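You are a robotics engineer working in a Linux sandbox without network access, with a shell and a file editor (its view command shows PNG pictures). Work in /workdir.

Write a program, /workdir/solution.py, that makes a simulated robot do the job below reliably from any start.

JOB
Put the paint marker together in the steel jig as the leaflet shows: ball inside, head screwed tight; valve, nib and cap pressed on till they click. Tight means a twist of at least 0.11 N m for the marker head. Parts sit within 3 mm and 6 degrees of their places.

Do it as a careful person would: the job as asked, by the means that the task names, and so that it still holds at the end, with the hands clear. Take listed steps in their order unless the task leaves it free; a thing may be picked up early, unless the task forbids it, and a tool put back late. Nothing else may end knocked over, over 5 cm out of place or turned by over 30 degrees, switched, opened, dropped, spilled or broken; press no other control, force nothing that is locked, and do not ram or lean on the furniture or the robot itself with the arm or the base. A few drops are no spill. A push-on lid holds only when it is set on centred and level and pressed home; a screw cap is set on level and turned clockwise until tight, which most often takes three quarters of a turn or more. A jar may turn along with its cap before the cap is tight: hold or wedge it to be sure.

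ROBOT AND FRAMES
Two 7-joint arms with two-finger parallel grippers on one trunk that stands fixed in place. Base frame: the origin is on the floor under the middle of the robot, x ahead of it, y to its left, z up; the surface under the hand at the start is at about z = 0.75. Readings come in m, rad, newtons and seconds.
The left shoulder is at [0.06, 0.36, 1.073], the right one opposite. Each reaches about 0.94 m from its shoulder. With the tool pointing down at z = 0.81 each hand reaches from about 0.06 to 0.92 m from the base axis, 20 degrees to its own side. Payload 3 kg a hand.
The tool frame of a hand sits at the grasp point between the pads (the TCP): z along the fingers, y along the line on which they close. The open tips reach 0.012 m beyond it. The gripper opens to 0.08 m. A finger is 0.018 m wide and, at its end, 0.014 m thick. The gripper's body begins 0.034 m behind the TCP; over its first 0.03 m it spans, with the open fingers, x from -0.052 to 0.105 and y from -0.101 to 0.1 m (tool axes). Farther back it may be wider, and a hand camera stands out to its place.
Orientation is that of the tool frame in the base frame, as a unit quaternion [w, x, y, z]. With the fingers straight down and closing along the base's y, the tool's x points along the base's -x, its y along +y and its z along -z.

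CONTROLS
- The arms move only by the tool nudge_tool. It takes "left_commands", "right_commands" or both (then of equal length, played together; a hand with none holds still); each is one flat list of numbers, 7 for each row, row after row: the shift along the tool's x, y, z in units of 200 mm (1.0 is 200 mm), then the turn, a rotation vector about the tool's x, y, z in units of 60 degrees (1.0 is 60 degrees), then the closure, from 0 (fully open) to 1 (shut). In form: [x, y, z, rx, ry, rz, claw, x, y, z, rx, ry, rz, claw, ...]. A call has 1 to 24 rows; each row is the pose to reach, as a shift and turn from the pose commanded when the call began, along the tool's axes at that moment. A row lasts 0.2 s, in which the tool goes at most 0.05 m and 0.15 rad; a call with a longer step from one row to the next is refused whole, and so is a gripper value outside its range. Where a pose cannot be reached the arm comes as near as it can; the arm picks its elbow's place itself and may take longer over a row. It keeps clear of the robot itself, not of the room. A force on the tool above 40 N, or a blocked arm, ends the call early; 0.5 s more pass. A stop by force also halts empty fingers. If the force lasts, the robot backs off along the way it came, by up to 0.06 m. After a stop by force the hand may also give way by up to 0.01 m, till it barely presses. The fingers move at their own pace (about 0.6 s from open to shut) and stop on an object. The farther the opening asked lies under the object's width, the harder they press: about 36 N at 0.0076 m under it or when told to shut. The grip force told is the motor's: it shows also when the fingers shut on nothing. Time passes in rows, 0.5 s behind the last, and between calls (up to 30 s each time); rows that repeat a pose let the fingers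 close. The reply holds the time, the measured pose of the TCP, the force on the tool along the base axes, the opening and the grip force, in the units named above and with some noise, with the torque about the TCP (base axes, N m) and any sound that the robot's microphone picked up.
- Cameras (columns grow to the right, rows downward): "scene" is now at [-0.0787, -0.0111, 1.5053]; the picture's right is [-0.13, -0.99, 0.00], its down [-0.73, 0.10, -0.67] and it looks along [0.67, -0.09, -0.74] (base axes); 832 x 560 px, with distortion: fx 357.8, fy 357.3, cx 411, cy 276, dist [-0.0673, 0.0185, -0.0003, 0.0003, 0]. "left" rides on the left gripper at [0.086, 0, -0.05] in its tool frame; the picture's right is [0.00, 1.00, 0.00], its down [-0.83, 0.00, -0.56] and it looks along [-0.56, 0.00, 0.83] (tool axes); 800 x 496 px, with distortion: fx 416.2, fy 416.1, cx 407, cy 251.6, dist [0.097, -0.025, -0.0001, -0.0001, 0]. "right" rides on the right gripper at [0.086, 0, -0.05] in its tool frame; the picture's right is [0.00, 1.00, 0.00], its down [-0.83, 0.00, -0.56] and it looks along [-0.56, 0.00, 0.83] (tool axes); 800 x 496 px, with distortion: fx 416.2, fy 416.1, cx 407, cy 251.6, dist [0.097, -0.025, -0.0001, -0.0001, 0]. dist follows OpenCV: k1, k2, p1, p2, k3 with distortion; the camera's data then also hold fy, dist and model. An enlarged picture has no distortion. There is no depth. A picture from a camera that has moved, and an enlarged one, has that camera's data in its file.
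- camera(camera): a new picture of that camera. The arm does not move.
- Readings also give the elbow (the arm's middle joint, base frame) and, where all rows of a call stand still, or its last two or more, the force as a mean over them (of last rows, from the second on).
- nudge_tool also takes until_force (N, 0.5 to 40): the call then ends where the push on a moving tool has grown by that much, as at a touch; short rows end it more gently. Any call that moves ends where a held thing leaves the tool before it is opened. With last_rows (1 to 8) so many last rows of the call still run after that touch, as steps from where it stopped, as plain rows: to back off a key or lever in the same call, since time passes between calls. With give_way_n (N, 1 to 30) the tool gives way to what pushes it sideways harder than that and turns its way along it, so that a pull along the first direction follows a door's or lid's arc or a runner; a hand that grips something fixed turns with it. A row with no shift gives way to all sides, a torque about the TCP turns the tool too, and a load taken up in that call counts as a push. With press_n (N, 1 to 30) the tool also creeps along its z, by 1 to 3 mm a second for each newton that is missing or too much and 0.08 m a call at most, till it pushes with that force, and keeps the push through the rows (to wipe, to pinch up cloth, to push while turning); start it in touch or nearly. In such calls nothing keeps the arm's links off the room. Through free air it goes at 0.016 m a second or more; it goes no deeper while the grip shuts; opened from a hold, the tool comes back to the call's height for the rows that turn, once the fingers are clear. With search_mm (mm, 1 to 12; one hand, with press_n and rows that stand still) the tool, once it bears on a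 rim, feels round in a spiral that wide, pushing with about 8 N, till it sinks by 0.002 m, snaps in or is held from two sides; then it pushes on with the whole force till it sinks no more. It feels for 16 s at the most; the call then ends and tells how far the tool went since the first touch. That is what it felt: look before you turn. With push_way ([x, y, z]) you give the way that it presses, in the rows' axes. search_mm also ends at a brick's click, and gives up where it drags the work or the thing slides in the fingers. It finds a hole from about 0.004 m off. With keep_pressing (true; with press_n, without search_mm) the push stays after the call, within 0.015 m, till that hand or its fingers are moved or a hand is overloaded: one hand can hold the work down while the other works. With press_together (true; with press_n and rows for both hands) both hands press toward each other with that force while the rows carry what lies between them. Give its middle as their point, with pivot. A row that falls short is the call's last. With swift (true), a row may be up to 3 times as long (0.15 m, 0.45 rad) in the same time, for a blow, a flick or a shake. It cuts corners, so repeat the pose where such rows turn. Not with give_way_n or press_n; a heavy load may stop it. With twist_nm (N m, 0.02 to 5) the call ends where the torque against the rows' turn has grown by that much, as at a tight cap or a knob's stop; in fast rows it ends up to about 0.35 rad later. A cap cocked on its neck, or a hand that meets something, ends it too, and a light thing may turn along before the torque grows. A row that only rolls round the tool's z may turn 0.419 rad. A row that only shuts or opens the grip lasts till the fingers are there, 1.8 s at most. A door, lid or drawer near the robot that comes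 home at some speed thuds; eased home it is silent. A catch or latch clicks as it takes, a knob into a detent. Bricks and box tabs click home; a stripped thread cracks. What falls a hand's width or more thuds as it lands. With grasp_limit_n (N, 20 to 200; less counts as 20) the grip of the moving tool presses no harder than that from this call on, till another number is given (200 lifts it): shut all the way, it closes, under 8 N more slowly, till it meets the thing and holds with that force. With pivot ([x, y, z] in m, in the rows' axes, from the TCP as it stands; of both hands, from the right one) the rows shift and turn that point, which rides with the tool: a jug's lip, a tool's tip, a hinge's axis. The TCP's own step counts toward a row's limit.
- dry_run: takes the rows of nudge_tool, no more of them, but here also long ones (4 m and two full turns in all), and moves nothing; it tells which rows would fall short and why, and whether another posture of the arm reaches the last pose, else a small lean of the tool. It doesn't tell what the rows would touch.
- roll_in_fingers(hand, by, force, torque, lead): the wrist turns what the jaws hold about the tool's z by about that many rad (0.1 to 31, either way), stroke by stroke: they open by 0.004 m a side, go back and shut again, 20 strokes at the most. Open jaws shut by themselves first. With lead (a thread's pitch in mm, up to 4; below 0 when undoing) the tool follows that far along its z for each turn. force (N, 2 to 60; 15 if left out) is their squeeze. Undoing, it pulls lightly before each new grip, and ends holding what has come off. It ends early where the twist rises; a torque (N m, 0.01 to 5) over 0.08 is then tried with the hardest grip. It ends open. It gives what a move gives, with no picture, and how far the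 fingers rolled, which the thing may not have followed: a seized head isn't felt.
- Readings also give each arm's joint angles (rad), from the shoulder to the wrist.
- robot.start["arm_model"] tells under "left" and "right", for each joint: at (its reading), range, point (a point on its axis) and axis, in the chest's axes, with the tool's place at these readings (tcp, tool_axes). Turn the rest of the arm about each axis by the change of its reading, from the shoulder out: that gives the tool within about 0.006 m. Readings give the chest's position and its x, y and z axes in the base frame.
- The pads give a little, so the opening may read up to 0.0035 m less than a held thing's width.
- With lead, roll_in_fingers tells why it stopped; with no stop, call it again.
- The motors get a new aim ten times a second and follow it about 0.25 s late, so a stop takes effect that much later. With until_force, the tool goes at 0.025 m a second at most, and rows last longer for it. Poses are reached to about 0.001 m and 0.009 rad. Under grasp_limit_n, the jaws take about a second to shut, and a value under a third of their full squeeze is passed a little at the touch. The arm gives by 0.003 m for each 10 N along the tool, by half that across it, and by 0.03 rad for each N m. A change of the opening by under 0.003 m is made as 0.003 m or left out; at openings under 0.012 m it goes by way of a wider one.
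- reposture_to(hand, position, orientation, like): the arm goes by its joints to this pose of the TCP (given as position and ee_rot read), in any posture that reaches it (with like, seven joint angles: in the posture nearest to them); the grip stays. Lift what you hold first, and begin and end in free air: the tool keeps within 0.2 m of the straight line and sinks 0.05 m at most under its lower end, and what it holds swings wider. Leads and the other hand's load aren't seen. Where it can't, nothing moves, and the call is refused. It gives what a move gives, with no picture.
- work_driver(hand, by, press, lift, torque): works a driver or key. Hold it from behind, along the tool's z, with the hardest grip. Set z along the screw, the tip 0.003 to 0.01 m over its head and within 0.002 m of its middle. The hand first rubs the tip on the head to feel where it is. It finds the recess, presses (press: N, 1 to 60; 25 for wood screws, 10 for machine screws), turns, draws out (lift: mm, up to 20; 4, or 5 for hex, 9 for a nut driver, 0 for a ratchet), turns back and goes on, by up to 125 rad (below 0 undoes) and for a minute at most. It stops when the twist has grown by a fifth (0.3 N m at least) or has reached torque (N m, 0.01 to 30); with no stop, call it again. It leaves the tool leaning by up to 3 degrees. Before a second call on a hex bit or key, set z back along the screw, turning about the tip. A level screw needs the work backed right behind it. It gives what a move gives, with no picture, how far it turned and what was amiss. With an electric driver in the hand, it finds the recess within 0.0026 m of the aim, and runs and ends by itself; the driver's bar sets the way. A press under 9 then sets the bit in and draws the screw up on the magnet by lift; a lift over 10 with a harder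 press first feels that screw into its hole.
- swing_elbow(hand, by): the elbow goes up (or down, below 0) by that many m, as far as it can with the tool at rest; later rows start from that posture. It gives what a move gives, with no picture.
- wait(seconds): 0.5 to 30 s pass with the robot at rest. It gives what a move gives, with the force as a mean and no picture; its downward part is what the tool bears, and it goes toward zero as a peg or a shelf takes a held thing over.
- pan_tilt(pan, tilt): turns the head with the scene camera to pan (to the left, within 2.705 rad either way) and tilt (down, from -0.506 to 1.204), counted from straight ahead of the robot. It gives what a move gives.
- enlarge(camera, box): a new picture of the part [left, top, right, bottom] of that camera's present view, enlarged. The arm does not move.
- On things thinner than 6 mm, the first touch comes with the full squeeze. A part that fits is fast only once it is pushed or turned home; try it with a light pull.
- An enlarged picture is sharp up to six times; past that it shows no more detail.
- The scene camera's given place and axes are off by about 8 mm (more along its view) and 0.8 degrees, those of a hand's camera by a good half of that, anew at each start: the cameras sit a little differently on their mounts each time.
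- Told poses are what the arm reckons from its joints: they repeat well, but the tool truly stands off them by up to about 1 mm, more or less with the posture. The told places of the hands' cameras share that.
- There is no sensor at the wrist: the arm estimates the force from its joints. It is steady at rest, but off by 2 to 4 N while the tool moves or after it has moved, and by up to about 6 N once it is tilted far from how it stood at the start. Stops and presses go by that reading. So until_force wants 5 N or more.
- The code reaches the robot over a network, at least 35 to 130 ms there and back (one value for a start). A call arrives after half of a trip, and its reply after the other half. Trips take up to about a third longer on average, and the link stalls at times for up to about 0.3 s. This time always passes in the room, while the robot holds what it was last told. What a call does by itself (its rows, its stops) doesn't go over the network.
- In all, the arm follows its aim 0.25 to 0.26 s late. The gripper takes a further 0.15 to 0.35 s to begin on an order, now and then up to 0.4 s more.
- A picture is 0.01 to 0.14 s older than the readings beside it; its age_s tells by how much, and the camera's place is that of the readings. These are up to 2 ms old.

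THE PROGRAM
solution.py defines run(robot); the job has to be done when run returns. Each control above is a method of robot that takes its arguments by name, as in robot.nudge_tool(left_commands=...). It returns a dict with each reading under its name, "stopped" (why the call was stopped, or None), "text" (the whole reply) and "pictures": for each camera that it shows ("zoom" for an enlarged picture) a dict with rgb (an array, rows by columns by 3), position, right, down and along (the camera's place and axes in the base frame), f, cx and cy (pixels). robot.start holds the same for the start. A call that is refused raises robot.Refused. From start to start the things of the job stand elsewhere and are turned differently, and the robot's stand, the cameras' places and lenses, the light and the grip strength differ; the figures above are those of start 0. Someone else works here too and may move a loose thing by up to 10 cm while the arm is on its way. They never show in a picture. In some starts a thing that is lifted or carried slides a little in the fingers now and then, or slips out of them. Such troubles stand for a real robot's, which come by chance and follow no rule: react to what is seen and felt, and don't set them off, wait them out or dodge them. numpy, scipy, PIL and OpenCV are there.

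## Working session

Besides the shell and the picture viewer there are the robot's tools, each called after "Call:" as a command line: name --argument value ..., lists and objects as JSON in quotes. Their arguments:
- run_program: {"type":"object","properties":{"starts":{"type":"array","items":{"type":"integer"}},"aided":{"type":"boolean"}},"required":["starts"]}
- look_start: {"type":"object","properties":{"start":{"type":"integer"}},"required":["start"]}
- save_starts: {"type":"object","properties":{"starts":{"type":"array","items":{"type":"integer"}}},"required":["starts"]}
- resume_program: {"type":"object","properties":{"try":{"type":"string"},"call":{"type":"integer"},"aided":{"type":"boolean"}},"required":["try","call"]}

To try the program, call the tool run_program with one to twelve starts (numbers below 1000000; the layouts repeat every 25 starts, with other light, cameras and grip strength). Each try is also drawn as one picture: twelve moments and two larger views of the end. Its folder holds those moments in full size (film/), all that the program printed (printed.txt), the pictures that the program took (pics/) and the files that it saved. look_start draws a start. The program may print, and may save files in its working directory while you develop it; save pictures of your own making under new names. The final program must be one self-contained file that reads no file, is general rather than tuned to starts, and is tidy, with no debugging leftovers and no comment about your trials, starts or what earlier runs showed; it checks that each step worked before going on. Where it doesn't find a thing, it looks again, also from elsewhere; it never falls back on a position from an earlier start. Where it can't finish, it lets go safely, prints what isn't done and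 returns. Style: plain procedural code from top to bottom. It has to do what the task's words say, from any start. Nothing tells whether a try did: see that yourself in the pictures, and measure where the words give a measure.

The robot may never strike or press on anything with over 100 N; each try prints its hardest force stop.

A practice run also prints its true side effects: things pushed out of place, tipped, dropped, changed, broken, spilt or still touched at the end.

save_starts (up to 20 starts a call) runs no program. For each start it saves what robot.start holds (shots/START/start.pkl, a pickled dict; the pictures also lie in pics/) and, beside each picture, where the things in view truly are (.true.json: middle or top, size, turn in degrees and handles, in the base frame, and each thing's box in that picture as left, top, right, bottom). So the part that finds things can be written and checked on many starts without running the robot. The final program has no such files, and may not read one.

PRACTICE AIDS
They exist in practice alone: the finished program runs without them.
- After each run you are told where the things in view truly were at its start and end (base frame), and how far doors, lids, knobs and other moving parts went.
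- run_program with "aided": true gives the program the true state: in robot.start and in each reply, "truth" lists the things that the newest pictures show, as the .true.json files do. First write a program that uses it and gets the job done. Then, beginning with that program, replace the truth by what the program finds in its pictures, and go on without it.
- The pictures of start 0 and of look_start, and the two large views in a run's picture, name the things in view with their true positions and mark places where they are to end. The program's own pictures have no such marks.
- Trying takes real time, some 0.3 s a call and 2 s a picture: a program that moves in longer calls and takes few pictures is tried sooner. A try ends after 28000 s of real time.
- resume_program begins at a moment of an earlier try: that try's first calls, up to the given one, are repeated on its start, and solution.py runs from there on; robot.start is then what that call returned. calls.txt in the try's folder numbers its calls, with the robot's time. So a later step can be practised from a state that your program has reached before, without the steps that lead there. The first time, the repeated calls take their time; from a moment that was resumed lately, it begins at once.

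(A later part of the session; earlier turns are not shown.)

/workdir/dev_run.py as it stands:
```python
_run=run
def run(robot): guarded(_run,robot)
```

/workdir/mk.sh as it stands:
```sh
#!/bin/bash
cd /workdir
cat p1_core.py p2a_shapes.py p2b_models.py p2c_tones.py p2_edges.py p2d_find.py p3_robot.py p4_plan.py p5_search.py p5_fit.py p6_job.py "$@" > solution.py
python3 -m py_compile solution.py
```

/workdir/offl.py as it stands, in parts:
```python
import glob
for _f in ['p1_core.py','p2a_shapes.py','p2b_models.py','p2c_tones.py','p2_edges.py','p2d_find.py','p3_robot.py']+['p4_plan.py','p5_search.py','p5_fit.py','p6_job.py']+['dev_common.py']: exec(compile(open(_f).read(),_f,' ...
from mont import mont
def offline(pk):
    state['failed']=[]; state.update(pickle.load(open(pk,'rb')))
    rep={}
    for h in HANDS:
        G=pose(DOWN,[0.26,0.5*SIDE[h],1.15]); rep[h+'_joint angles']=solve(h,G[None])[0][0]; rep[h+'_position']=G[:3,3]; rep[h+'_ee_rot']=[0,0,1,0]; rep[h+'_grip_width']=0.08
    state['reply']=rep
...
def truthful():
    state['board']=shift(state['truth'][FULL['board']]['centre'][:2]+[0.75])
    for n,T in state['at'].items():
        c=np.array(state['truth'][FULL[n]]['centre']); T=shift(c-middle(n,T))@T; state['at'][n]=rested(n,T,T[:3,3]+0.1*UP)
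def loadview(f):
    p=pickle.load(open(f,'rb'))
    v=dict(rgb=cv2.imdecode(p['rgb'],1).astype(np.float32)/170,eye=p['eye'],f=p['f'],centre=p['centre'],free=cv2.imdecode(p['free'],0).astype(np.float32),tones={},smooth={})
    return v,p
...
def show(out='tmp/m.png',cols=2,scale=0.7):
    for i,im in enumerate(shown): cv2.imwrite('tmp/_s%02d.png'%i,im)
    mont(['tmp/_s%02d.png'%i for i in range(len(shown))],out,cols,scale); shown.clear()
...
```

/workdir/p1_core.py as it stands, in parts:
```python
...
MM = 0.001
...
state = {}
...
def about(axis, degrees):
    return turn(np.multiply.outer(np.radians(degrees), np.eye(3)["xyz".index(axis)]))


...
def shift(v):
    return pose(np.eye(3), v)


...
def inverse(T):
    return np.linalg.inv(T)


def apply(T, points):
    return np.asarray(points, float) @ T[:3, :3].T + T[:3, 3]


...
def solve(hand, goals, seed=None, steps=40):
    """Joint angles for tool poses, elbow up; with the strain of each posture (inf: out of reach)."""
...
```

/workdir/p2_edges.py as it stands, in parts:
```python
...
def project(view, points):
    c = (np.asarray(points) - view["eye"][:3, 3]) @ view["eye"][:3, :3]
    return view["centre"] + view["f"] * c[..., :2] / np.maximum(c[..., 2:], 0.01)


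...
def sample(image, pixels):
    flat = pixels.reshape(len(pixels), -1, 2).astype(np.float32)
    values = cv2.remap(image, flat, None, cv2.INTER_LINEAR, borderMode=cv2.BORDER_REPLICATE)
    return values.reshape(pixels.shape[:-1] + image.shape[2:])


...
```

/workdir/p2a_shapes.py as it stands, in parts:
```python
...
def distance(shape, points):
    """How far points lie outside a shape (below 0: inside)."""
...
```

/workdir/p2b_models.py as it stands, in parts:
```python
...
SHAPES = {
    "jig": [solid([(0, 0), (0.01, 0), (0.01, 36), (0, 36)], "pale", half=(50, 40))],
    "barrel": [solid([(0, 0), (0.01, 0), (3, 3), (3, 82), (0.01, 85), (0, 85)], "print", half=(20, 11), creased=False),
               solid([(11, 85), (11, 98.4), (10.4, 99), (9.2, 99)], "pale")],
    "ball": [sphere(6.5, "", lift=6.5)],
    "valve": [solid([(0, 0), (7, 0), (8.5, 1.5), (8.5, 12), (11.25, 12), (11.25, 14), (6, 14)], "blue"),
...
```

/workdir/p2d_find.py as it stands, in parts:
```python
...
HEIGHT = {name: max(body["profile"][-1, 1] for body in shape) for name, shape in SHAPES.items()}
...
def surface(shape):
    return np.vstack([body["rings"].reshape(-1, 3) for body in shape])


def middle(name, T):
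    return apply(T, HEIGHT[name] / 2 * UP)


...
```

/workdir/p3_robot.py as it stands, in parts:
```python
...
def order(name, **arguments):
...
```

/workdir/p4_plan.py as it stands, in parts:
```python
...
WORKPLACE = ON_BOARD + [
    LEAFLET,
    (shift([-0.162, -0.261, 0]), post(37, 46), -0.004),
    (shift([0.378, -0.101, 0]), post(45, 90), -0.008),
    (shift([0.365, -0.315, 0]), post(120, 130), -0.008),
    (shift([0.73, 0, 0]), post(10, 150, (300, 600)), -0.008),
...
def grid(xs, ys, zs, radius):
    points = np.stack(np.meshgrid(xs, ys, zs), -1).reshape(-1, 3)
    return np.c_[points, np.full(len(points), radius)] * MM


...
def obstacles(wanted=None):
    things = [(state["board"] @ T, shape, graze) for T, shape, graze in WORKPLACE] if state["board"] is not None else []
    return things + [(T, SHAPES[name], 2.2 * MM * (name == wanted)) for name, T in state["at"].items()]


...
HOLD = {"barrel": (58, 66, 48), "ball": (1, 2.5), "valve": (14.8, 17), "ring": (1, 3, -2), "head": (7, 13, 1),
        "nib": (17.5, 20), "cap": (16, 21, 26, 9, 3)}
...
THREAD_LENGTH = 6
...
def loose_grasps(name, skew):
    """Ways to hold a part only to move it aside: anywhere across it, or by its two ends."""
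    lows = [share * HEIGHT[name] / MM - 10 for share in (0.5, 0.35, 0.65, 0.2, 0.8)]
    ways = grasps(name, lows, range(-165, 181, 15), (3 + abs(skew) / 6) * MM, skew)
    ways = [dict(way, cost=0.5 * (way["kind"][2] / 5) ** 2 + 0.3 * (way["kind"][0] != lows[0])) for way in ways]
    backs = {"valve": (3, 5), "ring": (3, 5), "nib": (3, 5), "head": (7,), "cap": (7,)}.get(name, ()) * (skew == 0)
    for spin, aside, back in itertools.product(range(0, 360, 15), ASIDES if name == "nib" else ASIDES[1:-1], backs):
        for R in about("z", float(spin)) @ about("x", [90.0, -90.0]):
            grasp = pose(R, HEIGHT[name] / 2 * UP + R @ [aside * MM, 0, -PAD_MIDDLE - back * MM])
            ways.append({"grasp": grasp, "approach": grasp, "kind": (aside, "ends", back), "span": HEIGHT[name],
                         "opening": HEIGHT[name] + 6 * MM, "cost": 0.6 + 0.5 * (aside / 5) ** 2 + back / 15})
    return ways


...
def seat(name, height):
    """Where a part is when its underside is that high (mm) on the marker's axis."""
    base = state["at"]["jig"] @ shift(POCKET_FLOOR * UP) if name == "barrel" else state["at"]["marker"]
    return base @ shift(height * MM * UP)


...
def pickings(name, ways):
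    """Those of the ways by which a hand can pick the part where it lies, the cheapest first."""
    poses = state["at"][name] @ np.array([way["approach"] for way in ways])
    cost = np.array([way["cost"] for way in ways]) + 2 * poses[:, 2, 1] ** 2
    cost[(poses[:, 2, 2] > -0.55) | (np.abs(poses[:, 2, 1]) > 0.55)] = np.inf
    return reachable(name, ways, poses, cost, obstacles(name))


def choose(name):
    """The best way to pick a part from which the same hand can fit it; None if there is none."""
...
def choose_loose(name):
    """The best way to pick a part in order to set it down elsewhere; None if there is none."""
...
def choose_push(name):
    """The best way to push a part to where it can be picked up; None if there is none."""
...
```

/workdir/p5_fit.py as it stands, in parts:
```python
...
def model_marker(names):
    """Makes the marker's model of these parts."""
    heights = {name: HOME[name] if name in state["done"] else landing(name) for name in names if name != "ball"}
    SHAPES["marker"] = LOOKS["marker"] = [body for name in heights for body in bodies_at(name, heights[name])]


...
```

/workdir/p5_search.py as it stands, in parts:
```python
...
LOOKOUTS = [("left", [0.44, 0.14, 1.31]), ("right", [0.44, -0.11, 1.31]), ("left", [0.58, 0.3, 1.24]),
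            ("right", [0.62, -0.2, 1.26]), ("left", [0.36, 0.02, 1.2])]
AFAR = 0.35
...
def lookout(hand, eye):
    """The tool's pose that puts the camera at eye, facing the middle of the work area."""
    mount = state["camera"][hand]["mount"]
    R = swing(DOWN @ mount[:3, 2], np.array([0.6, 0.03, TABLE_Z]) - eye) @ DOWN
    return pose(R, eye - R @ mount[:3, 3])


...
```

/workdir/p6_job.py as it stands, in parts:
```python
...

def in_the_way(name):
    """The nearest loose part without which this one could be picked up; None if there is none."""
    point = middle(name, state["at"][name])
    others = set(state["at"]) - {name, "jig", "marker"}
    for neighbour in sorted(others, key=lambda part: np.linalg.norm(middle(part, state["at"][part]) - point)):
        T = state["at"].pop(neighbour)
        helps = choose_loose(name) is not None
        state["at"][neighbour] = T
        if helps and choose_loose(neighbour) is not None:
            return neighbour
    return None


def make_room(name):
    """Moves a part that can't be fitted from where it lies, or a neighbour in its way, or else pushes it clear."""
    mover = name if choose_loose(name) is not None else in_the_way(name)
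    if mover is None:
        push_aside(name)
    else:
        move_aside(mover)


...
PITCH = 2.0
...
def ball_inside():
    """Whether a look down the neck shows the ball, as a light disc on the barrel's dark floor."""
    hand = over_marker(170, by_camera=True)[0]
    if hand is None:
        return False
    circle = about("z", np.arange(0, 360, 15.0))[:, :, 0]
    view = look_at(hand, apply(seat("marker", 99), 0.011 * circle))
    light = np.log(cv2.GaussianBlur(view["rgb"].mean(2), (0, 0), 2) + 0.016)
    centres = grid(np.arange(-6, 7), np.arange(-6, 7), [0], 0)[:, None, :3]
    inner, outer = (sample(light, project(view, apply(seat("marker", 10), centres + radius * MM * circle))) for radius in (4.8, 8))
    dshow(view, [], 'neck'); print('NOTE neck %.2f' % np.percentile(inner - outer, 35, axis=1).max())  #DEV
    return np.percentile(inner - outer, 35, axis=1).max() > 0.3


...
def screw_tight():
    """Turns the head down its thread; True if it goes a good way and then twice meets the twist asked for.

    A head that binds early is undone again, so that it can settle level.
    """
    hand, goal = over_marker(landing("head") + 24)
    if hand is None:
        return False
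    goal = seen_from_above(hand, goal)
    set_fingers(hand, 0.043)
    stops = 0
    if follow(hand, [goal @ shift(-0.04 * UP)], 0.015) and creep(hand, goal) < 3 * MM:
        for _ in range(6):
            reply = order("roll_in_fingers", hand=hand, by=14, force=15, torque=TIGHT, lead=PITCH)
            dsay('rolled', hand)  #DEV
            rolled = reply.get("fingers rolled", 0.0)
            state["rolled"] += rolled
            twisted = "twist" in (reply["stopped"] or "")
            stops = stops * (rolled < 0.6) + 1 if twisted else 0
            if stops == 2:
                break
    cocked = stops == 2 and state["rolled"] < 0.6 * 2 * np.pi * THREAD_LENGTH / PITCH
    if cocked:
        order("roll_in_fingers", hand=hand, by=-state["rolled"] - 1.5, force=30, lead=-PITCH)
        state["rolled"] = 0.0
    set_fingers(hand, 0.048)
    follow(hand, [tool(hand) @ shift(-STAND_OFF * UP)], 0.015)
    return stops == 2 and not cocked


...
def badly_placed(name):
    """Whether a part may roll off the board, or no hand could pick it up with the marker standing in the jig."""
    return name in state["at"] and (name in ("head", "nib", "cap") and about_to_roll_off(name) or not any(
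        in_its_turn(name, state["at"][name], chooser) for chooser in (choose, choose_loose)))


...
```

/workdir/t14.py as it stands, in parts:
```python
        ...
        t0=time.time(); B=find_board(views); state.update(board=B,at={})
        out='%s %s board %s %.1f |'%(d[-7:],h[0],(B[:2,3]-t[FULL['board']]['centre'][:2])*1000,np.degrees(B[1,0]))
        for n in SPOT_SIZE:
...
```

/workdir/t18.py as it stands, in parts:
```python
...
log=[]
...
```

View /workdir/tmp/m.png

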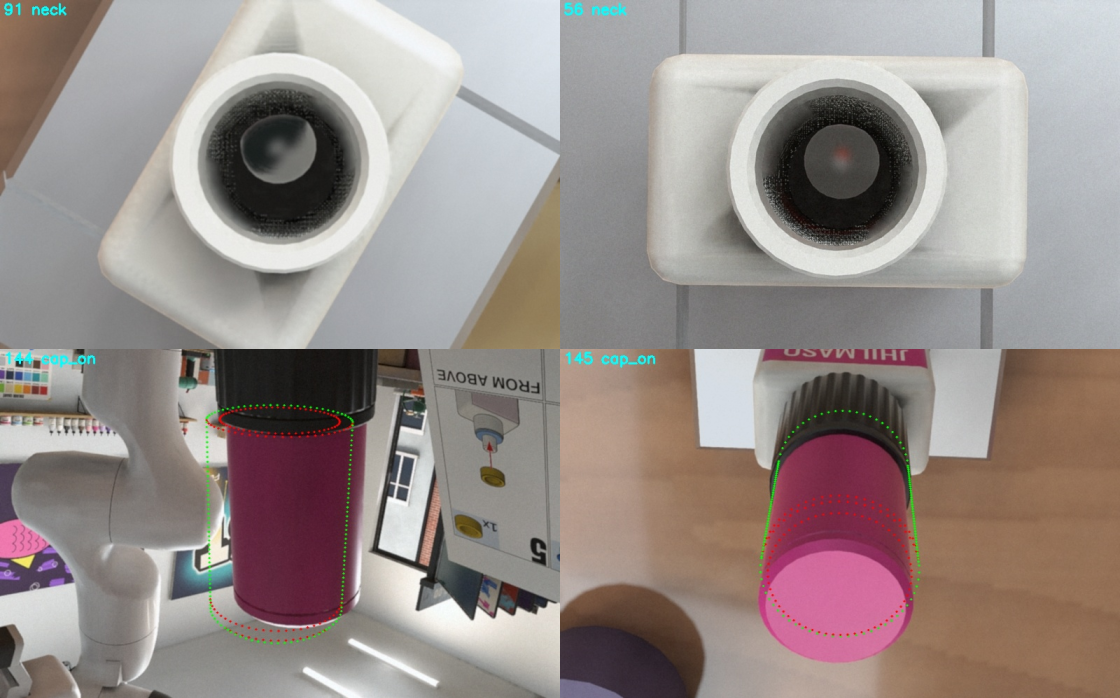

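```bash
cd /workdir && cat > t36.py <<'EOF'
exec(open('offl.py').read())
circle = about("z", np.arange(0, 360, 15.0))[:, :, 0]
out=[];F=sorted(glob.glob('runs/02[4-9]_*/v*_neck.pkl')+glob.glob('runs/03*/v*_neck.pkl'))
for f in F:
    view,p=loadview(f); state['at']=p['at']
    light = np.log(cv2.GaussianBlur(view["rgb"].mean(2), (0, 0), 2) + 0.016)
    centres = grid(np.arange(-6, 7), np.arange(-6, 7), [0], 0)[:, None, :3]
    inner, outer = (sample(light, project(view, apply(seat("marker", 10), centres + radius * MM * circle))) for radius in (4.8, 8))
    out.append([np.percentile(inner - outer, q, axis=1).max() for q in (35,50,60,70)]+[(inner-outer).mean(1).max()])
out=np.array(out); o=np.argsort(out[:,0]); print(out[o][:17].T); print(out[o][11:].min(0)); print([F[k][5:] for k in o[:11]])
EOF
python3 t36.py
```

```text
[[-0.07 -0.05 -0.03 -0.01 -0.01 -0.01 -0.    0.02  0.02  0.02  0.02  0.37  0.84  0.97  1.    1.03  1.03]
 [-0.03  0.05  0.    0.06  0.06  0.04  0.04  0.04  0.06  0.04  0.14  1.    1.47  1.03  1.02  1.04  1.1 ]
 [ 0.03  0.09  0.07  0.08  0.11  0.07  0.12  0.05  0.13  0.05  0.15  1.33  1.54  1.06  1.13  1.07  1.16]
 [ 0.09  0.15  0.11  0.12  0.16  0.09  0.14  0.08  0.2   0.06  0.17  1.41  1.57  1.18  1.16  1.23  1.21]
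 [ 0.01 -0.03  0.    0.03  0.04 -0.01  0.02  0.03  0.05  0.03  0.03  0.8   1.04  1.08  1.1   1.13  1.12]]
[0.37 1.   1.06 1.16 0.8 ]
['025_start37/v032_neck.pkl', '025_start48/v031_neck.pkl', '025_start30/v035_neck.pkl', '025_start46/v049_neck.pkl', '025_start42/v031_neck.pkl', '025_start38/v076_neck.pkl', '025_start45/v031_neck.pkl', '025_start41/v031_neck.pkl', '025_start39/v031_neck.pkl', '025_start49/v070_neck.pkl', '025_start40/v031_neck.pkl']
```

```bash
cd /workdir && python3 - <<'EOF'
s=open('p6_job.py').read()
assert s.count('np.percentile(inner - outer, 35, axis=1).max()')==2
s=s.replace('np.percentile(inner - outer, 35, axis=1).max()','(inner - outer).mean(1).max()'); open('p6_job.py','w').write(s)
EOF
cat t18.py
```

```text
exec(open('offl.py').read())
import sys
from multiprocessing import Pool
log=[]
def move_aside(n):
    w=choose_loose(n); state['at'].pop(n); options=placings(n,w)
    for option in options[:24:4]:
        option["cost"] += (in_its_turn(n,settled(n,option["part"]),choose) or {"total": 20})["total"] - 30
    p=min(options,key=lambda o:o['cost']); state['at'][n]=settled(n,p['part'])
    log.append('MOVE %s %s %s%s %.1f/%.1f up%.1f'%(n,w['hand'][0],','.join(str(x) for x in w['kind'][1:]),'' if np.allclose(w['grasp'],w['approach']) else ' SKEW',w['cost'],w['total'],p['part'][2,2]))
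def push_aside(n):
    w=choose_push(n)
    if w is None: log.append('%s STUCK'%n); return
    state['at'][n]=shift(0.9*w['sweep'])@state['at'][n]; log.append('PUSH %s %.1f'%(n,w['total']))
def job(d):
    offline(d+'/s0.pkl'); log.clear(); truthful(); t0=time.time()
    for n in list(HOLD)[1:]:
        for k in range(4):
            if not badly_placed(n): break
            log.append('BAD')
            make_room(n)
    for n in HOLD:
        for k in range(4):
            w=choose(n)
            if w: log.append('%s %s%d %.1f'%(n[:3],w['hand'][0],w['kind'][1],w['total'])); break
            make_room(n)
        state['at'].pop(n)
        if n=='barrel': state['at']['marker']=seat('barrel',0)
        state['done']=list(HOLD)[:list(HOLD).index(n)+1]; model_marker(state['done'])
    return 'L%d '%(int(d.split('start')[1])%25)+'|'.join(log)+' %.0fs'%(time.time()-t0)
if __name__=='__main__':
    ds=sys.argv[1:] or sorted({int(d.split('start')[1].split('/')[0])%25:d[:-7] for d in sorted(glob.glob('runs/02[2-5]_start*/s0.pkl'))}.values(),key=lambda d:int(d.split('start')[1])%25)
    with Pool(2) as P:
        for l in P.imap(job,ds): print(l,flush=True)
```

```bash
cd /workdir && python3 - <<'EOF'
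s=open('p6_job.py').read()
a='''    cocked = stops == 2 and state["rolled"] < 0.6 * 2 * np.pi * THREAD_LENGTH / PITCH
'''
assert a in s
s=s.replace(a,a+'''    cocked = cocked or state.pop('inject', False)  #DEV
''');open('p6_job.py','w').write(s)
EOF
cat > dev_inject.py <<'EOF'
_insert=insert
def insert(hand):
    global FIRM_PUSH
    FIRM_PUSH=3.0
    if state['held'][hand][0]=='head' and 'injected' not in state: state['inject']=state['injected']=True
    r=_insert(hand); FIRM_PUSH=31.0
    return r
EOF
./mk.sh dev_common.py dev_inject.py dev_run.py
cat > t38.py <<'EOF'
exec(open('t18.py').read().split("def job")[0])
LAY=sorted({int(d.split('start')[1].split('/')[0])%25:d[:-7] for d in sorted(glob.glob('runs/02[2-9]_start*/s0.pkl'))}.values(),key=lambda d:int(d.split('start')[1])%25)
POOL=[]
for d in LAY:
    offline(d+'/s0.pkl'); truthful(); POOL.append({n:inverse(state['board'])@T for n,T in state['at'].items()})
def make(seed):
    r=np.random.default_rng(seed); offline(LAY[r.integers(25)]+'/s0.pkl')
    state['board']=shift([r.choice([.63,.63,.63,.68,.68,.73]),r.choice([-.1,-.05,0,.05,.1]),.75]); state['at']={}
    for n in ['jig']+list(HOLD):
        for k in range(200):
            P=POOL[r.integers(25)]
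            if n not in P: continue
            T=state['board']@P[n]; pts=apply(T,surface(SHAPES[n]))
            if all(distance(SHAPES[m],apply(inverse(U),pts)).min()>0.006 and distance(SHAPES[n],apply(inverse(T)@U,surface(SHAPES[m]))).min()>0.006 for m,U in state['at'].items()): break
        state['at'][n]=T
def job(seed):
    make(seed); log.clear(); t0=time.time(); ok=True; worst=0
    for n in list(HOLD)[1:]:
        for k in range(4):
            if not badly_placed(n): break
            make_room(n)
    for n in HOLD:
        for k in range(6):
            w=choose(n)
            if w: log.append('%s %.1f'%(n[:3],w['total'])); worst=max(worst,w['total']); break
            make_room(n)
        else: ok=False; break
        state['at'].pop(n)
        if n=='barrel': state['at']['marker']=seat('barrel',0)
        state['done']=list(HOLD)[:list(HOLD).index(n)+1]; model_marker(state['done'])
    return '%s %d worst %.1f '%('OK' if ok else 'FAIL',seed,worst)+'|'.join(log)+' %.0fs'%(time.time()-t0)
if __name__=='__main__':
    for seed in (map(int,sys.argv[2:]) if sys.argv[1]=='-' else range(int(sys.argv[1]),int(sys.argv[2]))):
        try: print(job(seed),flush=True)
        except Exception as e:
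            import traceback; print('CRASH',seed,traceback.format_exc()[-600:],flush=True)
EOF
OMP_NUM_THREADS=1 nohup python3 t38.py 0 60 > tmp/t38a.txt 2>&1 &
```

```text
(no output)
```

Call:
run_program --starts '[272,257,266]' --aided true

```text
start 272: the program ran to its end; ended at 1112 s after 624 calls; force stops 0; side effects: none; picture: runs/031_start272/film.png
truly, at the start (base frame, m): steel jig middle [0.603, -0.002, 0.776], turned 179.0 degrees; marker barrel middle [0.734, 0.006, 0.807], turned -32.0 degrees; mixing ball middle [0.479, 0.131, 0.764], turned -133.0 degrees; yellow flow ring middle [0.748, 0.114, 0.762], turned -96.0 degrees; marker valve middle [0.664, 0.096, 0.771], turned 1.0 degrees; marker head middle [0.425, 0.021, 0.766], turned -178.0 degrees; marker nib middle [0.715, 0.06, 0.765], turned -21.0 degrees; marker cap middle [0.524, 0.123, 0.772], turned 146.0 degrees; paint marker leaflet middle [0.65, -0.348, 0.883], turned -180.0 degrees; paint marker board middle [0.63, 0.05, 0.761], turned -180.0 degrees; purple tape roll middle [0.468, -0.211, 0.772], turned 0.0 degrees
truly, at the end (base frame, m): steel jig middle [0.603, -0.002, 0.776], turned 179.0 degrees; marker barrel middle [0.604, -0.003, 0.819], turned 179.0 degrees; mixing ball middle [0.603, -0.006, 0.78], turned -177.0 degrees; yellow flow ring middle [0.603, -0.003, 0.876], turned -111.0 degrees; marker valve middle [0.604, -0.003, 0.87], turned -165.0 degrees; marker head middle [0.604, -0.003, 0.879], turned 159.0 degrees; marker nib middle [0.604, -0.003, 0.905], turned 40.0 degrees; marker cap middle [0.604, -0.003, 0.909], turned 19.0 degrees

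start 257: the program ran to its end; ended at 1327 s after 756 calls; force stops 0; side effects: none; picture: runs/031_start257/film.png
truly, at the start (base frame, m): steel jig middle [0.616, 0.005, 0.775], turned -177.0 degrees; marker barrel middle [0.751, -0.054, 0.764], turned -28.0 degrees; mixing ball middle [0.759, 0.189, 0.764], turned 157.0 degrees; yellow flow ring middle [0.596, 0.091, 0.762], turned 25.0 degrees; marker valve middle [0.858, 0.163, 0.761], turned 89.0 degrees; marker head middle [0.428, 0.045, 0.766], turned -2.0 degrees; marker nib middle [0.659, 0.203, 0.757], turned 101.0 degrees; marker cap middle [0.711, 0.143, 0.773], turned 77.0 degrees; paint marker leaflet middle [0.7, -0.298, 0.883], turned -180.0 degrees; purple tape roll middle [0.518, -0.161, 0.772], turned 0.0 degrees; paint marker board middle [0.68, 0.1, 0.761], turned 180.0 degrees
truly, at the end (base frame, m): steel jig middle [0.618, 0.001, 0.774], turned 180.0 degrees; marker barrel middle [0.618, -0.006, 0.817], turned 180.0 degrees; mixing ball middle [0.619, -0.003, 0.778], turned 180.0 degrees; yellow flow ring middle [0.618, -0.016, 0.872], turned -148.0 degrees; marker valve middle [0.618, -0.014, 0.867], turned 21.0 degrees; marker head middle [0.618, -0.016, 0.876], turned -2.0 degrees; marker nib middle [0.618, -0.02, 0.901], turned 119.0 degrees; marker cap middle [0.618, -0.02, 0.905], turned 32.0 degrees

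start 266: the program ran to its end; ended at 2101 s after 1034 calls; force stops 0; side effects: none; picture: runs/031_start266/film.png
truly, at the start (base frame, m): steel jig middle [0.764, 0.022, 0.776], turned -164.0 degrees; marker barrel middle [0.646, 0.258, 0.764], turned -167.0 degrees; mixing ball middle [0.717, 0.184, 0.764], turned 51.0 degrees; yellow flow ring middle [0.608, 0.021, 0.762], turned 150.0 degrees; marker valve middle [0.705, 0.108, 0.771], turned 63.0 degrees; marker head middle [0.512, 0.202, 0.766], turned -6.0 degrees; marker nib middle [0.634, 0.083, 0.765], turned 69.0 degrees; marker cap middle [0.79, 0.118, 0.773], turned -143.0 degrees; purple tape roll middle [0.568, -0.161, 0.772], turned 0.0 degrees; paint marker leaflet middle [0.75, -0.298, 0.883], turned -180.0 degrees; paint marker board middle [0.73, 0.1, 0.761], turned -180.0 degrees
truly, at the end (base frame, m): steel jig middle [0.765, 0.022, 0.776], turned -167.0 degrees; marker barrel middle [0.765, 0.022, 0.819], turned 14.0 degrees; mixing ball middle [0.764, 0.023, 0.78], turned -54.0 degrees; yellow flow ring middle [0.766, 0.021, 0.876], turned 47.0 degrees; marker valve middle [0.765, 0.022, 0.87], turned 35.0 degrees; marker head middle [0.765, 0.022, 0.879], turned 0.0 degrees; marker nib middle [0.765, 0.022, 0.905], turned -132.0 degrees; marker cap middle [0.765, 0.022, 0.909], turned -72.0 degrees
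```

```bash
cd /workdir; sed -i 's/\[:900\]/[:1400]/' dg.py; python3 dg.py 031; cut -d' ' -f1 tmp/t38a.txt | sort | uniq -c; grep -v "^OK" tmp/t38a.txt | cut -c1-400; pgrep -f t38.py
```

```text
start257 L7: J[0.55,-0.75,0.47] ok@39 |barrel~R down |barrelR ok@161 |ballL NOTE neck 1.29 ok@218 |valve~L down |valveL p <snap> p ok@339 |ringR held0.26 held0.29 ok@400 |headR ok@559 |nib~L STOP[ in row 5 (left hand): the held thing left the tool; the commanded pos] The nib slipped out of the fingers. NOT TAKEN l [657.4 210.1 809.3] F [-0.7  0.7 -0.8] w 79.9 |nibR p <snap> p ok@670 |capL p <snap> p ok@752 The marker is put together.
start266 L16: J[0.72,-0.57,0.41] ok@38 |barrelL ok@104 |ballL NOTE neck 1.48 ok@155 |valveL p <snap> p ok@235 |ringR ok@300 |headL STOP[: it has come off its thread and is still held']] STOP[: it has come off its thread and is still held']] shows121/0.67 shows121/0.68 ok@820 |nibR held0.28 p <snap> p ok@905 |cap~L !cap2(2,-2,-1 90/90) down |capR p <snap> p ok@1030 The marker is put together.
start272 L22: J[0.19,-0.42,0.5,] ok@44 |barrelL ok@115 |ballR NOTE neck 1.26 ok@180 |valveR p <snap> p ok@263 |ringL ok@319 |headR ok@472 |nibL p <snap> p ok@545 |capL p <snap> p ok@621 The marker is put together.
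      2 FAIL
     14 OK
FAIL 6 worst 1.4 ball STUCK|ball STUCK|ball STUCK|ball STUCK|MOVE head l 120,0,0 1.2/2.0 up0.0|bar 1.4|ball STUCK|ball STUCK|ball STUCK|ball STUCK|ball STUCK|ball STUCK 681s
FAIL 10 worst 2.3 PUSH head 15.8|head STUCK|head STUCK|head STUCK|MOVE barrel r -90,-2.5,0 3.9/6.1 up0.0|bar 2.0|bal 1.9|val 2.3|rin 1.7|head STUCK|head STUCK|head STUCK|head STUCK|head STUCK|head STUCK 439s
7582
```

```bash
cd /workdir && for s in 266 272; do echo == $s; sed -n '/^head choose/,/SAVED head/p' runs/031_start$s/printed.txt | grep -E "roll|above|shows|SAVED|seen head|#" | sed 's/the twist at the wrist/twist/' | cut -c1-230 | head -40; done
```

```text
== 266
   seen head 2 sup 0.46 col 0.86 [513.1  201.35 765.77] ax [-0.11 -0.99 -0.01] err [ 1.1  -0.65 -0.23] tilt 90/90 gap 0.5
      shows head left 43 0.91
   above 0.45 [-0.62  0.6  -0.14]
      #380 roll_in_fingers ['fingers rolled: 13.998', 'strokes: 6']
   rolled l [764.7  21.2 883.2] F [-0.3 -0.3 -2.3] w 47.9
      #381 roll_in_fingers ['fingers rolled: 4.974', 'strokes: 4', 'stopped: twist rose to the torque asked for']
   rolled l [764.6  21.5 881.7] F [-0.7 -0.9 -3. ] w 47.6
      #382 roll_in_fingers ['fingers rolled: 0.209', 'strokes: 2', 'stopped: twist rose to the torque asked for']
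   rolled l [764.6  21.3 882.1] F [-1.7 -0.4 -2.2] w 48.4
      #383 roll_in_fingers ['fingers rolled: -2.286', 'strokes: 3', 'stopped: it has come off its thread and is still held']
      #427 reposture_to ['it found no way there; nothing moved']
      #428 nudge_tool ['right hand out of reach, approached as far as the arm can: row 8 (row 8: the arm is stretched; short by 0.008 m and 0.017 rad)']
      shows head left 121 0.73
   above 0.26 [-0.9   0.14 -0.54]
      #454 roll_in_fingers ['fingers rolled: 2.635', 'strokes: 4', 'stopped: twist rose to the torque asked for']
   rolled l [764.4  20.9 886.9] F [-0.8  1.1 -2.7] w 48.4
      #455 roll_in_fingers ['fingers rolled: 0.157', 'strokes: 2', 'stopped: twist rose to the torque asked for']
   rolled l [764.6  20.9 887.4] F [-1.   0.2 -3. ] w 48.7
      #456 roll_in_fingers ['fingers rolled: -4.294', 'strokes: 4', 'stopped: it has come off its thread and is still held']
      #500 reposture_to ['it found no way there; nothing moved']
      #501 nudge_tool ['right hand out of reach, approached as far as the arm can: row 9 (row 9: the arm is stretched; short by 0.028 m and 0.087 rad)']
      shows head left 121 0.67
   above 0.27 [-0.83  0.16 -0.49]
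      #527 roll_in_fingers ['fingers rolled: 4.154', 'strokes: 4', 'stopped: twist rose to the torque asked for']
   rolled l [765.3  21.5 885.5] F [-0.7  0.6 -2.8] w 48.4
      #528 roll_in_fingers ['fingers rolled: 0.157', 'strokes: 2', 'stopped: twist rose to the torque asked for']
   rolled l [765.1  20.3 885.4] F [-1.1  0.5 -2.4] w 49.0
      #529 roll_in_fingers ['fingers rolled: -5.812', 'strokes: 4']
      #573 reposture_to ['it found no way there; nothing moved']
      #574 nudge_tool ['right hand out of reach, approached as far as the arm can: row 9 (row 9: the arm is stretched; short by 0.027 m and 0.07 rad)']
      shows head left 121 0.68
   above 0.27 [-0.77 -0.08 -0.44]
      #600 roll_in_fingers ['fingers rolled: 6.196', 'strokes: 5', 'stopped: twist rose to the torque asked for']
   rolled l [764.7  20.4 887.3] F [-0.6 -0.7 -2.8] w 47.9
      #601 roll_in_fingers ['fingers rolled: 0.035', 'strokes: 2', 'stopped: twist rose to the torque asked for']
   rolled l [764.4  19.8 887.3] F [ 0.3 -0.4 -2.1] w 47.6
      #602 roll_in_fingers ['fingers rolled: -7.732', 'strokes: 5']
      #646 reposture_to ['it found no way there; nothing moved']
      #647 nudge_tool ['right hand out of reach, approached as far as the arm can: row 9 (row 9: the arm is stretched; short by 0.027 m and 0.07 rad)']
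      shows head left 121 0.78
== 272
   seen head 2 sup 0.35 col 0.91 [425.91  20.25 766.2 ] ax [-0.03  1.   -0.07] err [ 0.91 -0.75  0.2 ] tilt 94/90 gap -0.5
      shows head right 42 0.97
   above 0.39 [-0.63  0.52 -1.01]
      #400 roll_in_fingers ['fingers rolled: 13.998', 'strokes: 6']
   rolled l [603.1  -1.9 882.1] F [ 0.2 -0.2  0.1] w 48.8
      #401 roll_in_fingers ['fingers rolled: 4.904', 'strokes: 5', 'stopped: twist rose to the torque asked for']
   rolled l [603.2  -2.8 881.7] F [ 1.6 -0.8 -0.3] w 48.8
      #402 roll_in_fingers ['fingers rolled: 0.035', 'strokes: 2', 'stopped: twist rose to the torque asked for']
   rolled l [602.8  -3.  881.9] F [ 0.4 -1.2 -1.2] w 47.6
      #403 roll_in_fingers ['fingers rolled: -12.933', 'strokes: 6']
      #445 reposture_to ['it found no way there; nothing moved']
      #446 nudge_tool ['right hand out of reach, approached as far as the arm can: row 8 (row 8: the arm is stretched; short by 0.011 m and 0.035 rad)']
      shows head left 118 0.92
   above 0.37 [ 0.09 -0.5  -1.17]
      #469 roll_in_fingers ['fingers rolled: 12.968', 'strokes: 7', 'stopped: twist rose to the torque asked for']
   rolled l [602.8  -0.9 881.4] F [-0.4 -0.9 -1.4] w 47.6
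      #470 roll_in_fingers ['fingers rolled: 0.209', 'strokes: 2', 'stopped: twist rose to the torque asked for']
   rolled l [603.2  -1.  882.1] F [ 0.2 -1.  -1.7] w 49.2
SAVED head 472
```

```bash
cd /workdir && python3 - <<'EOF'
def sub(f,a,b):
    s=open(f).read(); assert s.count(a)==1,(f,a,s.count(a)); open(f,'w').write(s.replace(a,b))
sub('p6_job.py','''        order("roll_in_fingers", hand=hand, by=-state["rolled"] - 1.5, force=30, lead=-PITCH)
        state["rolled"] = 0.0
''','''        reply = order("roll_in_fingers", hand=hand, by=-state["rolled"] - 1.5, force=30, lead=-PITCH)
        state["rolled"] = max(0.0, state["rolled"] + reply.get("fingers rolled", 0.0))
''')
EOF
cat > t39.py <<'EOF'
exec(open('t38.py').read().split("def job(seed)")[0])
def draw(tag):
    im=np.full((560,700,3),255,np.uint8); px=lambda p:np.round(np.c_[350-(p[:,1]-state['board'][1,3])*900,300-(p[:,0]-state['board'][0,3])*900]).astype(np.int32)
    names=['']*len(WORKPLACE)+list(state['at'])
    for n,(T,sh,_) in zip(names,obstacles()):
        p=px(apply(T,surface(sh))); cv2.polylines(im,[cv2.convexHull(p)],True,(0,0,200) if n else (90,90,90),1)
        if n: cv2.putText(im,n,tuple(p.mean(0).astype(int)),0,0.45,(200,0,0),1)
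    cv2.putText(im,tag+' board %s'%state['board'][:2,3],(5,20),0,0.6,(0,0,0),1); shown.append(im)
if __name__=='__main__':
    for seed in sys.argv[1:]:
        make(int(seed)); draw(seed); print(seed,{n:(middle(n,T)*1000).round().tolist() for n,T in state['at'].items()})
    show(cols=2,scale=0.9)
    for h,e in LOOKOUTS: print(h,e,solve(h,lookout(h,e)[None])[1], lookout(h,e)[:3,3])
EOF
python3 t39.py 6 10; cut -d' ' -f1 tmp/t38a.txt | sort | uniq -c
```

```text
6 {'jig': [591.0, -75.0, 776.0], 'barrel': [807.0, -46.0, 808.0], 'ball': [610.0, 98.0, 756.0], 'valve': [655.0, 8.0, 771.0], 'ring': [541.0, 49.0, 762.0], 'head': [592.0, 77.0, 774.0], 'nib': [830.0, -103.0, 762.0], 'cap': [641.0, 88.0, 772.0]}
10 {'jig': [586.0, -17.0, 776.0], 'barrel': [845.0, -194.0, 774.0], 'ball': [821.0, -76.0, 764.0], 'valve': [862.0, -30.0, 773.0], 'ring': [733.0, -46.0, 762.0], 'head': [963.0, 100.0, 767.0], 'nib': [625.0, -115.0, 766.0], 'cap': [709.0, 32.0, 772.0]}
left [0.44, 0.14, 1.31] [0.01] [0.5  0.12 1.24]
right [0.44, -0.11, 1.31] [0.01] [ 0.51 -0.09  1.24]
left [0.58, 0.3, 1.24] [0.02] [0.63 0.25 1.17]
right [0.62, -0.2, 1.26] [inf] [ 0.66 -0.16  1.18]
left [0.36, 0.02, 1.2] [0.] [0.44 0.02 1.14]
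      2 FAIL
     14 OK
```

View /workdir/tmp/m.png

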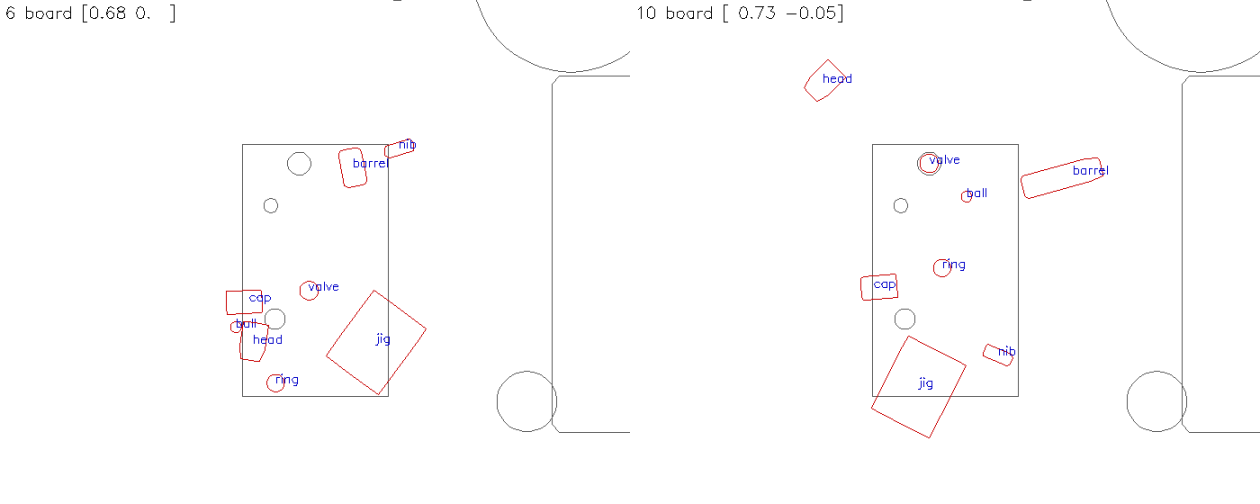

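```bash
cd /workdir && pkill -f t38.py; python3 - <<'EOF'
s=open('p6_job.py').read()
a=s.index('def in_the_way'); b=s.index('def make_room')
s=s[:a]+'''def in_the_way(name):
    """A loose part that has to go, alone or with one more, for this one to be picked up; None if there is none."""
    present, point = state["at"], middle(name, state["at"][name])
    others = sorted(set(present) - {name, "jig", "marker"},
                    key=lambda part: np.linalg.norm(middle(part, present[part]) - point))
    for group in [*itertools.combinations(others, 1), *itertools.combinations(others[:3], 2)]:
        state["at"] = {part: T for part, T in present.items() if part not in group}
        helps = choose_loose(name) is not None
        state["at"] = present
        for neighbour in group:
            if helps and choose_loose(neighbour) is not None:
                return neighbour
    return None


'''+s[b:]
open('p6_job.py','w').write(s)
s=open('p5_search.py').read().replace('("right", [0.62, -0.2, 1.26])','("right", [0.56, -0.22, 1.24])'); open('p5_search.py','w').write(s)
EOF
python3 t39.py 6 | tail -5; (OMP_NUM_THREADS=1 timeout 560 python3 t38.py - 6 > tmp/t38b.txt 2>&1 &  OMP_NUM_THREADS=1 timeout 560 python3 t38.py 16 40 > tmp/t38c.txt 2>&1; wait); cat tmp/t38b.txt; cut -c1-260 tmp/t38c.txt
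```

```text
left [0.44, 0.14, 1.31] [0.01] [0.51 0.13 1.25]
right [0.44, -0.11, 1.31] [0.01] [ 0.51 -0.09  1.23]
left [0.58, 0.3, 1.24] [0.03] [0.63 0.26 1.18]
right [0.56, -0.22, 1.24] [0.03] [ 0.61 -0.17  1.16]
left [0.36, 0.02, 1.2] [0.] [0.44 0.02 1.16]
```

```bash
cd /workdir && uptime; ps aux --sort=-%cpu | head -5 | cut -c1-150; python3 t39.py 16 | head -1; cat > t40.py <<'EOF'
exec(open('t39.py').read().split("if __name__")[0])
make(int(sys.argv[1]))
for n in sys.argv[2:]:
    for f in (choose,choose_loose,badly_placed):
        t=time.time(); w=f(n); print(n,f.__name__,w['total'] if isinstance(w,dict) else w,'%.1fs'%(time.time()-t),flush=True)
EOF
OMP_NUM_THREADS=1 timeout 300 python3 t40.py 16 barrel ball valve ring head nib cap
```

```text
 23:06:57 up  5:41,  0 users,  load average: 1.69, 1.84, 1.68
USER       PID %CPU %MEM    VSZ   RSS TTY      STAT START   TIME COMMAND
root         1  0.6  0.3  66556 13708 ?        S<Ll 17:25   2:18 /process_api --firecracker-init --addr 0.0.0.0:2024 --max-ws-buffer-size 32768 --bloc
root       715  0.5  0.0      0     0 ?        I    17:34   1:55 [kdamond.0]
root        43  0.0  0.0      0     0 ?        SN   17:25   0:06 [khugepaged]
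16 {'jig': [680.0, 60.0, 776.0], 'barrel': [795.0, -44.0, 774.0], 'ball': [596.0, 25.0, 764.0], 'valve': [768.0, 88.0, 771.0], 'ring': [749.0, 134.0, 762.0], 'head': [548.0, 176.0, 774.0], 'nib': [494.0, 189.0, 758.0], 'cap': [711.0, 143.0, 772.0]}
barrel choose None 0.4s
barrel choose_loose 2.7149714001573164 1.4s
barrel badly_placed False 1.7sTraceback (most recent call last):
  File "/workdir/t40.py", line 5, in <module>
    t=time.time(); w=f(n); print(n,f.__name__,w['total'] if isinstance(w,dict) else w,'%.1fs'%(time.time()-t),flush=True)
                     ~^^^
  File "p4_plan.py", line 315, in choose
    known[way["kind"]] = fittings(name, way, HANDS)
                         ~~~~~~~~^^^^^^^^^^^^^^^^^^
  File "p4_plan.py", line 266, in fittings
    home = seat(name, landing(name) + 4 * (name == "ring")) @ turns
           ~~~~^^^^^^^^^^^^^^^^^^^^^^^^^^^^^^^^^^^^^^^^^^^^
  File "p4_plan.py", line 254, in seat
    base = state["at"]["jig"] @ shift(POCKET_FLOOR * UP) if name == "barrel" else state["at"]["marker"]
                                                                                  ~~~~~~~~~~~^^^^^^^^^^
KeyError: 'marker'
```

```bash
cd /workdir && sed -i 's/for f in (choose,choose_loose,badly_placed):/for f in (choose_loose,badly_placed):/' t40.py && OMP_NUM_THREADS=1 timeout 200 python3 t40.py 16 ball valve ring head nib cap; cat > t41.py <<'EOF'
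exec(open('t39.py').read().split("if __name__")[0])
import cProfile,pstats
make(6)
t=time.time(); print(in_the_way('ball'),time.time()-t,flush=True)
pr=cProfile.Profile(); pr.enable(); w=choose_push('ball'); pr.disable(); print(w and w['total']); pstats.Stats(pr).sort_stats('cumtime').print_stats(9)
EOF
OMP_NUM_THREADS=1 timeout 300 python3 t41.py | cut -c1-130 | grep -v "^$"
```

```text
ball choose_loose None 11.0s
ball badly_placed False 2.3s
valve choose_loose 1.4775738727035808 10.6s
valve badly_placed False 2.7s
ring choose_loose None 17.9s
ring badly_placed True 17.7s
head choose_loose 1.9332814521953177 5.4s
head badly_placed True 0.0s
nib choose_loose 2.670208111820887 6.9s
nib badly_placed False 0.8s
cap choose_loose 2.188222901935993 3.4s
cap badly_placed False 3.4s
None 104.93906617164612
None
         180742 function calls in 1.397 seconds
   Ordered by: cumulative time
   List reduced from 142 to 9 due to restriction <9>
   ncalls  tottime  percall  cumtime  percall filename:lineno(function)
        1    0.002    0.002    1.397    1.397 p4_plan.py:404(choose_push)
        8    0.040    0.005    1.396    0.174 p4_plan.py:375(pushes)
       32    0.002    0.000    1.172    0.037 p4_plan.py:234(hand_cost)
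       34    0.363    0.011    1.037    0.030 p4_plan.py:65(clearance)
    11278    0.319    0.000    0.319    0.000 {method 'reduce' of 'numpy.ufunc' objects}
      545    0.086    0.000    0.285    0.001 p2a_shapes.py:42(distance)
      613    0.051    0.000    0.194    0.000 p2a_shapes.py:37(off_axis)
      557    0.179    0.000    0.179    0.000 p1_core.py:54(apply)
```

```bash
cd /workdir && python3 - <<'EOF'
def sub(f,a,b):
    s=open(f).read(); assert s.count(a)==1,(f,a,s.count(a)); open(f,'w').write(s.replace(a,b))
sub('p4_plan.py','''    lows = [share * HEIGHT[name] / MM - 10 for share in (0.5, 0.35, 0.65, 0.2, 0.8)]
''','''    lows = [share * HEIGHT[name] / MM - 10 for share in (0.5, 0.35, 0.65, 0.2, 0.8)]
    lows = {"ball": HOLD["ball"], "ring": (lows[0], lows[2], lows[4], 1, 3)}.get(name, lows)
''')
sub('p6_job.py','''        helps = choose_loose(name) is not None
''','''        helps = any(way["cost"] < 6 for way in pickings(name, loose_grasps(name, 0)))
''')
EOF
OMP_NUM_THREADS=1 timeout 200 python3 t40.py 16 ball ring;  (OMP_NUM_THREADS=1 timeout 500 python3 t38.py - 6 16 > tmp/t38b.txt 2>&1 &  OMP_NUM_THREADS=1 timeout 500 python3 t38.py 17 40 > tmp/t38c.txt 2>&1; wait); cat tmp/t38b.txt; cut -c1-260 tmp/t38c.txt
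```

```text
ball choose_loose 1.7930000001213828 4.9s
ball badly_placed False 1.9s
ring choose_loose None 17.2s
ring badly_placed True 16.8s
OK 6 worst 4.3 MOVE cap r ends,7 2.2/3.0 up0.0|MOVE head l 120,0,0 1.2/2.0 up0.0|bar 1.4|bal 2.1|val 1.8|rin 1.7|hea 2.1|nib 4.3|cap 2.0 55s
OK 16 worst 3.1 MOVE cap l 105,2.5,0 1.4/2.2 up0.0|MOVE head l 90,0,0 1.2/1.9 up0.0|MOVE barrel r 75,0,0 2.4/3.7 up1.0|bar 1.3|bal 1.8|val 1.8|rin 1.7|hea 1.9|nib 3.1|cap 2.0 90s
OK 17 worst 5.3 bar 1.6|bal 1.8|val 5.3|rin 1.7|hea 3.4|MOVE nib l -45,-7.5,0 SKEW 3.0/3.4 up1.0|nib 1.4|cap 2.0 51s
OK 18 worst 2.6 MOVE barrel r 120,0,90 1.3/3.7 up0.0|bar 2.3|bal 1.8|val 1.8|rin 1.7|hea 2.1|MOVE nib r 105,2.5,0 1.5/2.6 up0.0|nib 2.6|cap 2.0 31s
OK 19 worst 2.6 MOVE head l -90,0,0 1.2/1.9 up0.0|bar 1.3|bal 1.8|val 1.8|rin 1.7|hea 2.0|MOVE nib r ends,3 2.7/3.5 up0.0|nib 2.6|MOVE cap l ends,7 2.6/3.3 up0.0|cap 2.0 72s
OK 20 worst 3.1 bar 1.3|bal 1.9|val 1.8|rin 1.8|hea 2.2|MOVE nib r -105,-5,0 1.9/2.7 up0.0|nib 2.8|cap 3.1 36s
OK 21 worst 2.9 bar 1.4|bal 1.9|val 1.8|rin 1.7|hea 2.7|MOVE nib r 90,2.5,0 1.9/2.7 up0.0|nib 2.9|cap 2.1 27s
OK 22 worst 2.8 MOVE head l -90,0,0 1.2/1.9 up0.0|bar 1.4|bal 1.8|val 1.8|rin 1.7|hea 2.0|MOVE nib r 90,2.5,0 2.1/3.0 up0.0|nib 2.8|cap 2.0 32s
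OK 23 worst 3.1 bar 1.4|bal 1.9|val 1.8|rin 1.7|hea 2.0|nib 3.1|cap 2.3 13s
OK 24 worst 2.7 MOVE barrel r 75,0,0 1.2/1.6 up1.0|bar 1.3|bal 1.8|val 1.8|rin 1.7|hea 2.2|MOVE nib l ends,5 2.2/2.9 up0.0|nib 2.7|cap 2.4 34s
OK 25 worst 3.2 bar 1.4|bal 1.9|val 1.8|rin 1.7|hea 3.2|MOVE nib l ends,5 2.2/2.9 up0.0|nib 2.6|cap 2.9 34s
OK 26 worst 3.1 bar 1.4|bal 1.8|val 3.1|rin 1.8|hea 2.2|MOVE nib l 90,2.5,0 1.5/2.4 up0.0|nib 2.6|cap 2.0 32s
OK 27 worst 2.6 bar 1.5|bal 1.8|val 1.9|rin 1.7|hea 2.1|MOVE nib l 90,2.5,0 1.5/2.4 up0.0|nib 2.6|cap 2.3 44s
OK 28 worst 2.8 bar 1.7|bal 2.2|val 2.2|rin 2.1|hea 2.2|MOVE nib r 90,2.5,0 1.7/2.5 up0.0|nib 2.8|cap 1.9 23s
OK 29 worst 2.7 MOVE nib l 90,2.5,0 1.8/2.7 up0.0|bar 1.4|bal 1.8|val 1.8|rin 1.7|MOVE head r ends,7 2.2/3.0 up0.0|hea 2.0|nib 2.7|cap 2.3 35s
```

```bash
cd /workdir && cat > t42.py <<'EOF'
import glob,re,numpy as np
for d in sorted(glob.glob('runs/02[4-9]_start*')+glob.glob('runs/03*_start*')):
    L=[l for l in open(d+'/printed.txt') if l.strip()]
    for i,l in enumerate(L):
        m=re.match(r'The (\w+) slipped',l)
        if not m: continue
        n=m[1]; g=[k for k in range(i) if 'gripped' in L[k]][-1]
        vec=lambda s:np.array([float(x) for x in re.search(r'\[(.*?)\]',s)[1].split()])
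        jig=[vec(x) for x in L[:i] if 'seen jig' in x][-1]
        at=[x for x in L[i:i+40] if 'seen '+n in x and float(x.split('col')[1].split()[0])>0.55]
        stage='lining up' if any('watched' in x for x in L[g:i]) else 'carry'
        print(d[5:],n,stage,'from',vec(L[g]).round(),'to',vec(at[0]).round() if at else None,'jig dist %.0f'%np.linalg.norm((vec(at[0])-jig)[:2]) if at else '')
EOF
python3 t42.py
```

```text
Traceback (most recent call last):
  File "/workdir/t42.py", line 12, in <module>
    print(d[5:],n,stage,'from',vec(L[g]).round(),'to',vec(at[0]).round() if at else None,'jig dist %.0f'%np.linalg.norm((vec(at[0])-jig)[:2]) if at else '')
                                                                                                                         ~~~~~~~~~~^~~~
ValueError: operands could not be broadcast together with shapes (6,) (2,) 
```

```bash
cd /workdir && sed -i "s/\[1\].split()\])/[1].split()])[:3]/; s/re.search(r'\\\\\[(.\*?)\\\\\]',s)/re.search(r'\\\\[(.*?)\\\\]',s)/" t42.py && sed -i "s/if 'seen jig' in x\]/if re.match(r'\\\\s+seen jig \\\\d sup [\\\\d.]+ col [\\\\d.]+ \\\\[',x)]/" t42.py && python3 t42.py 2>&1 | tail -40 | cut -c1-150
```

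```text
Traceback (most recent call last):
  File "/workdir/t42.py", line 12, in <module>
    print(d[5:],n,stage,'from',vec(L[g]).round(),'to',vec(at[0]).round() if at else None,'jig dist %.0f'%np.linalg.norm((vec(at[0])-jig)[:2]) if at el
                                                                                                                         ~~~~~~~~~~^~~~
ValueError: operands could not be broadcast together with shapes (3,) (2,) 
```

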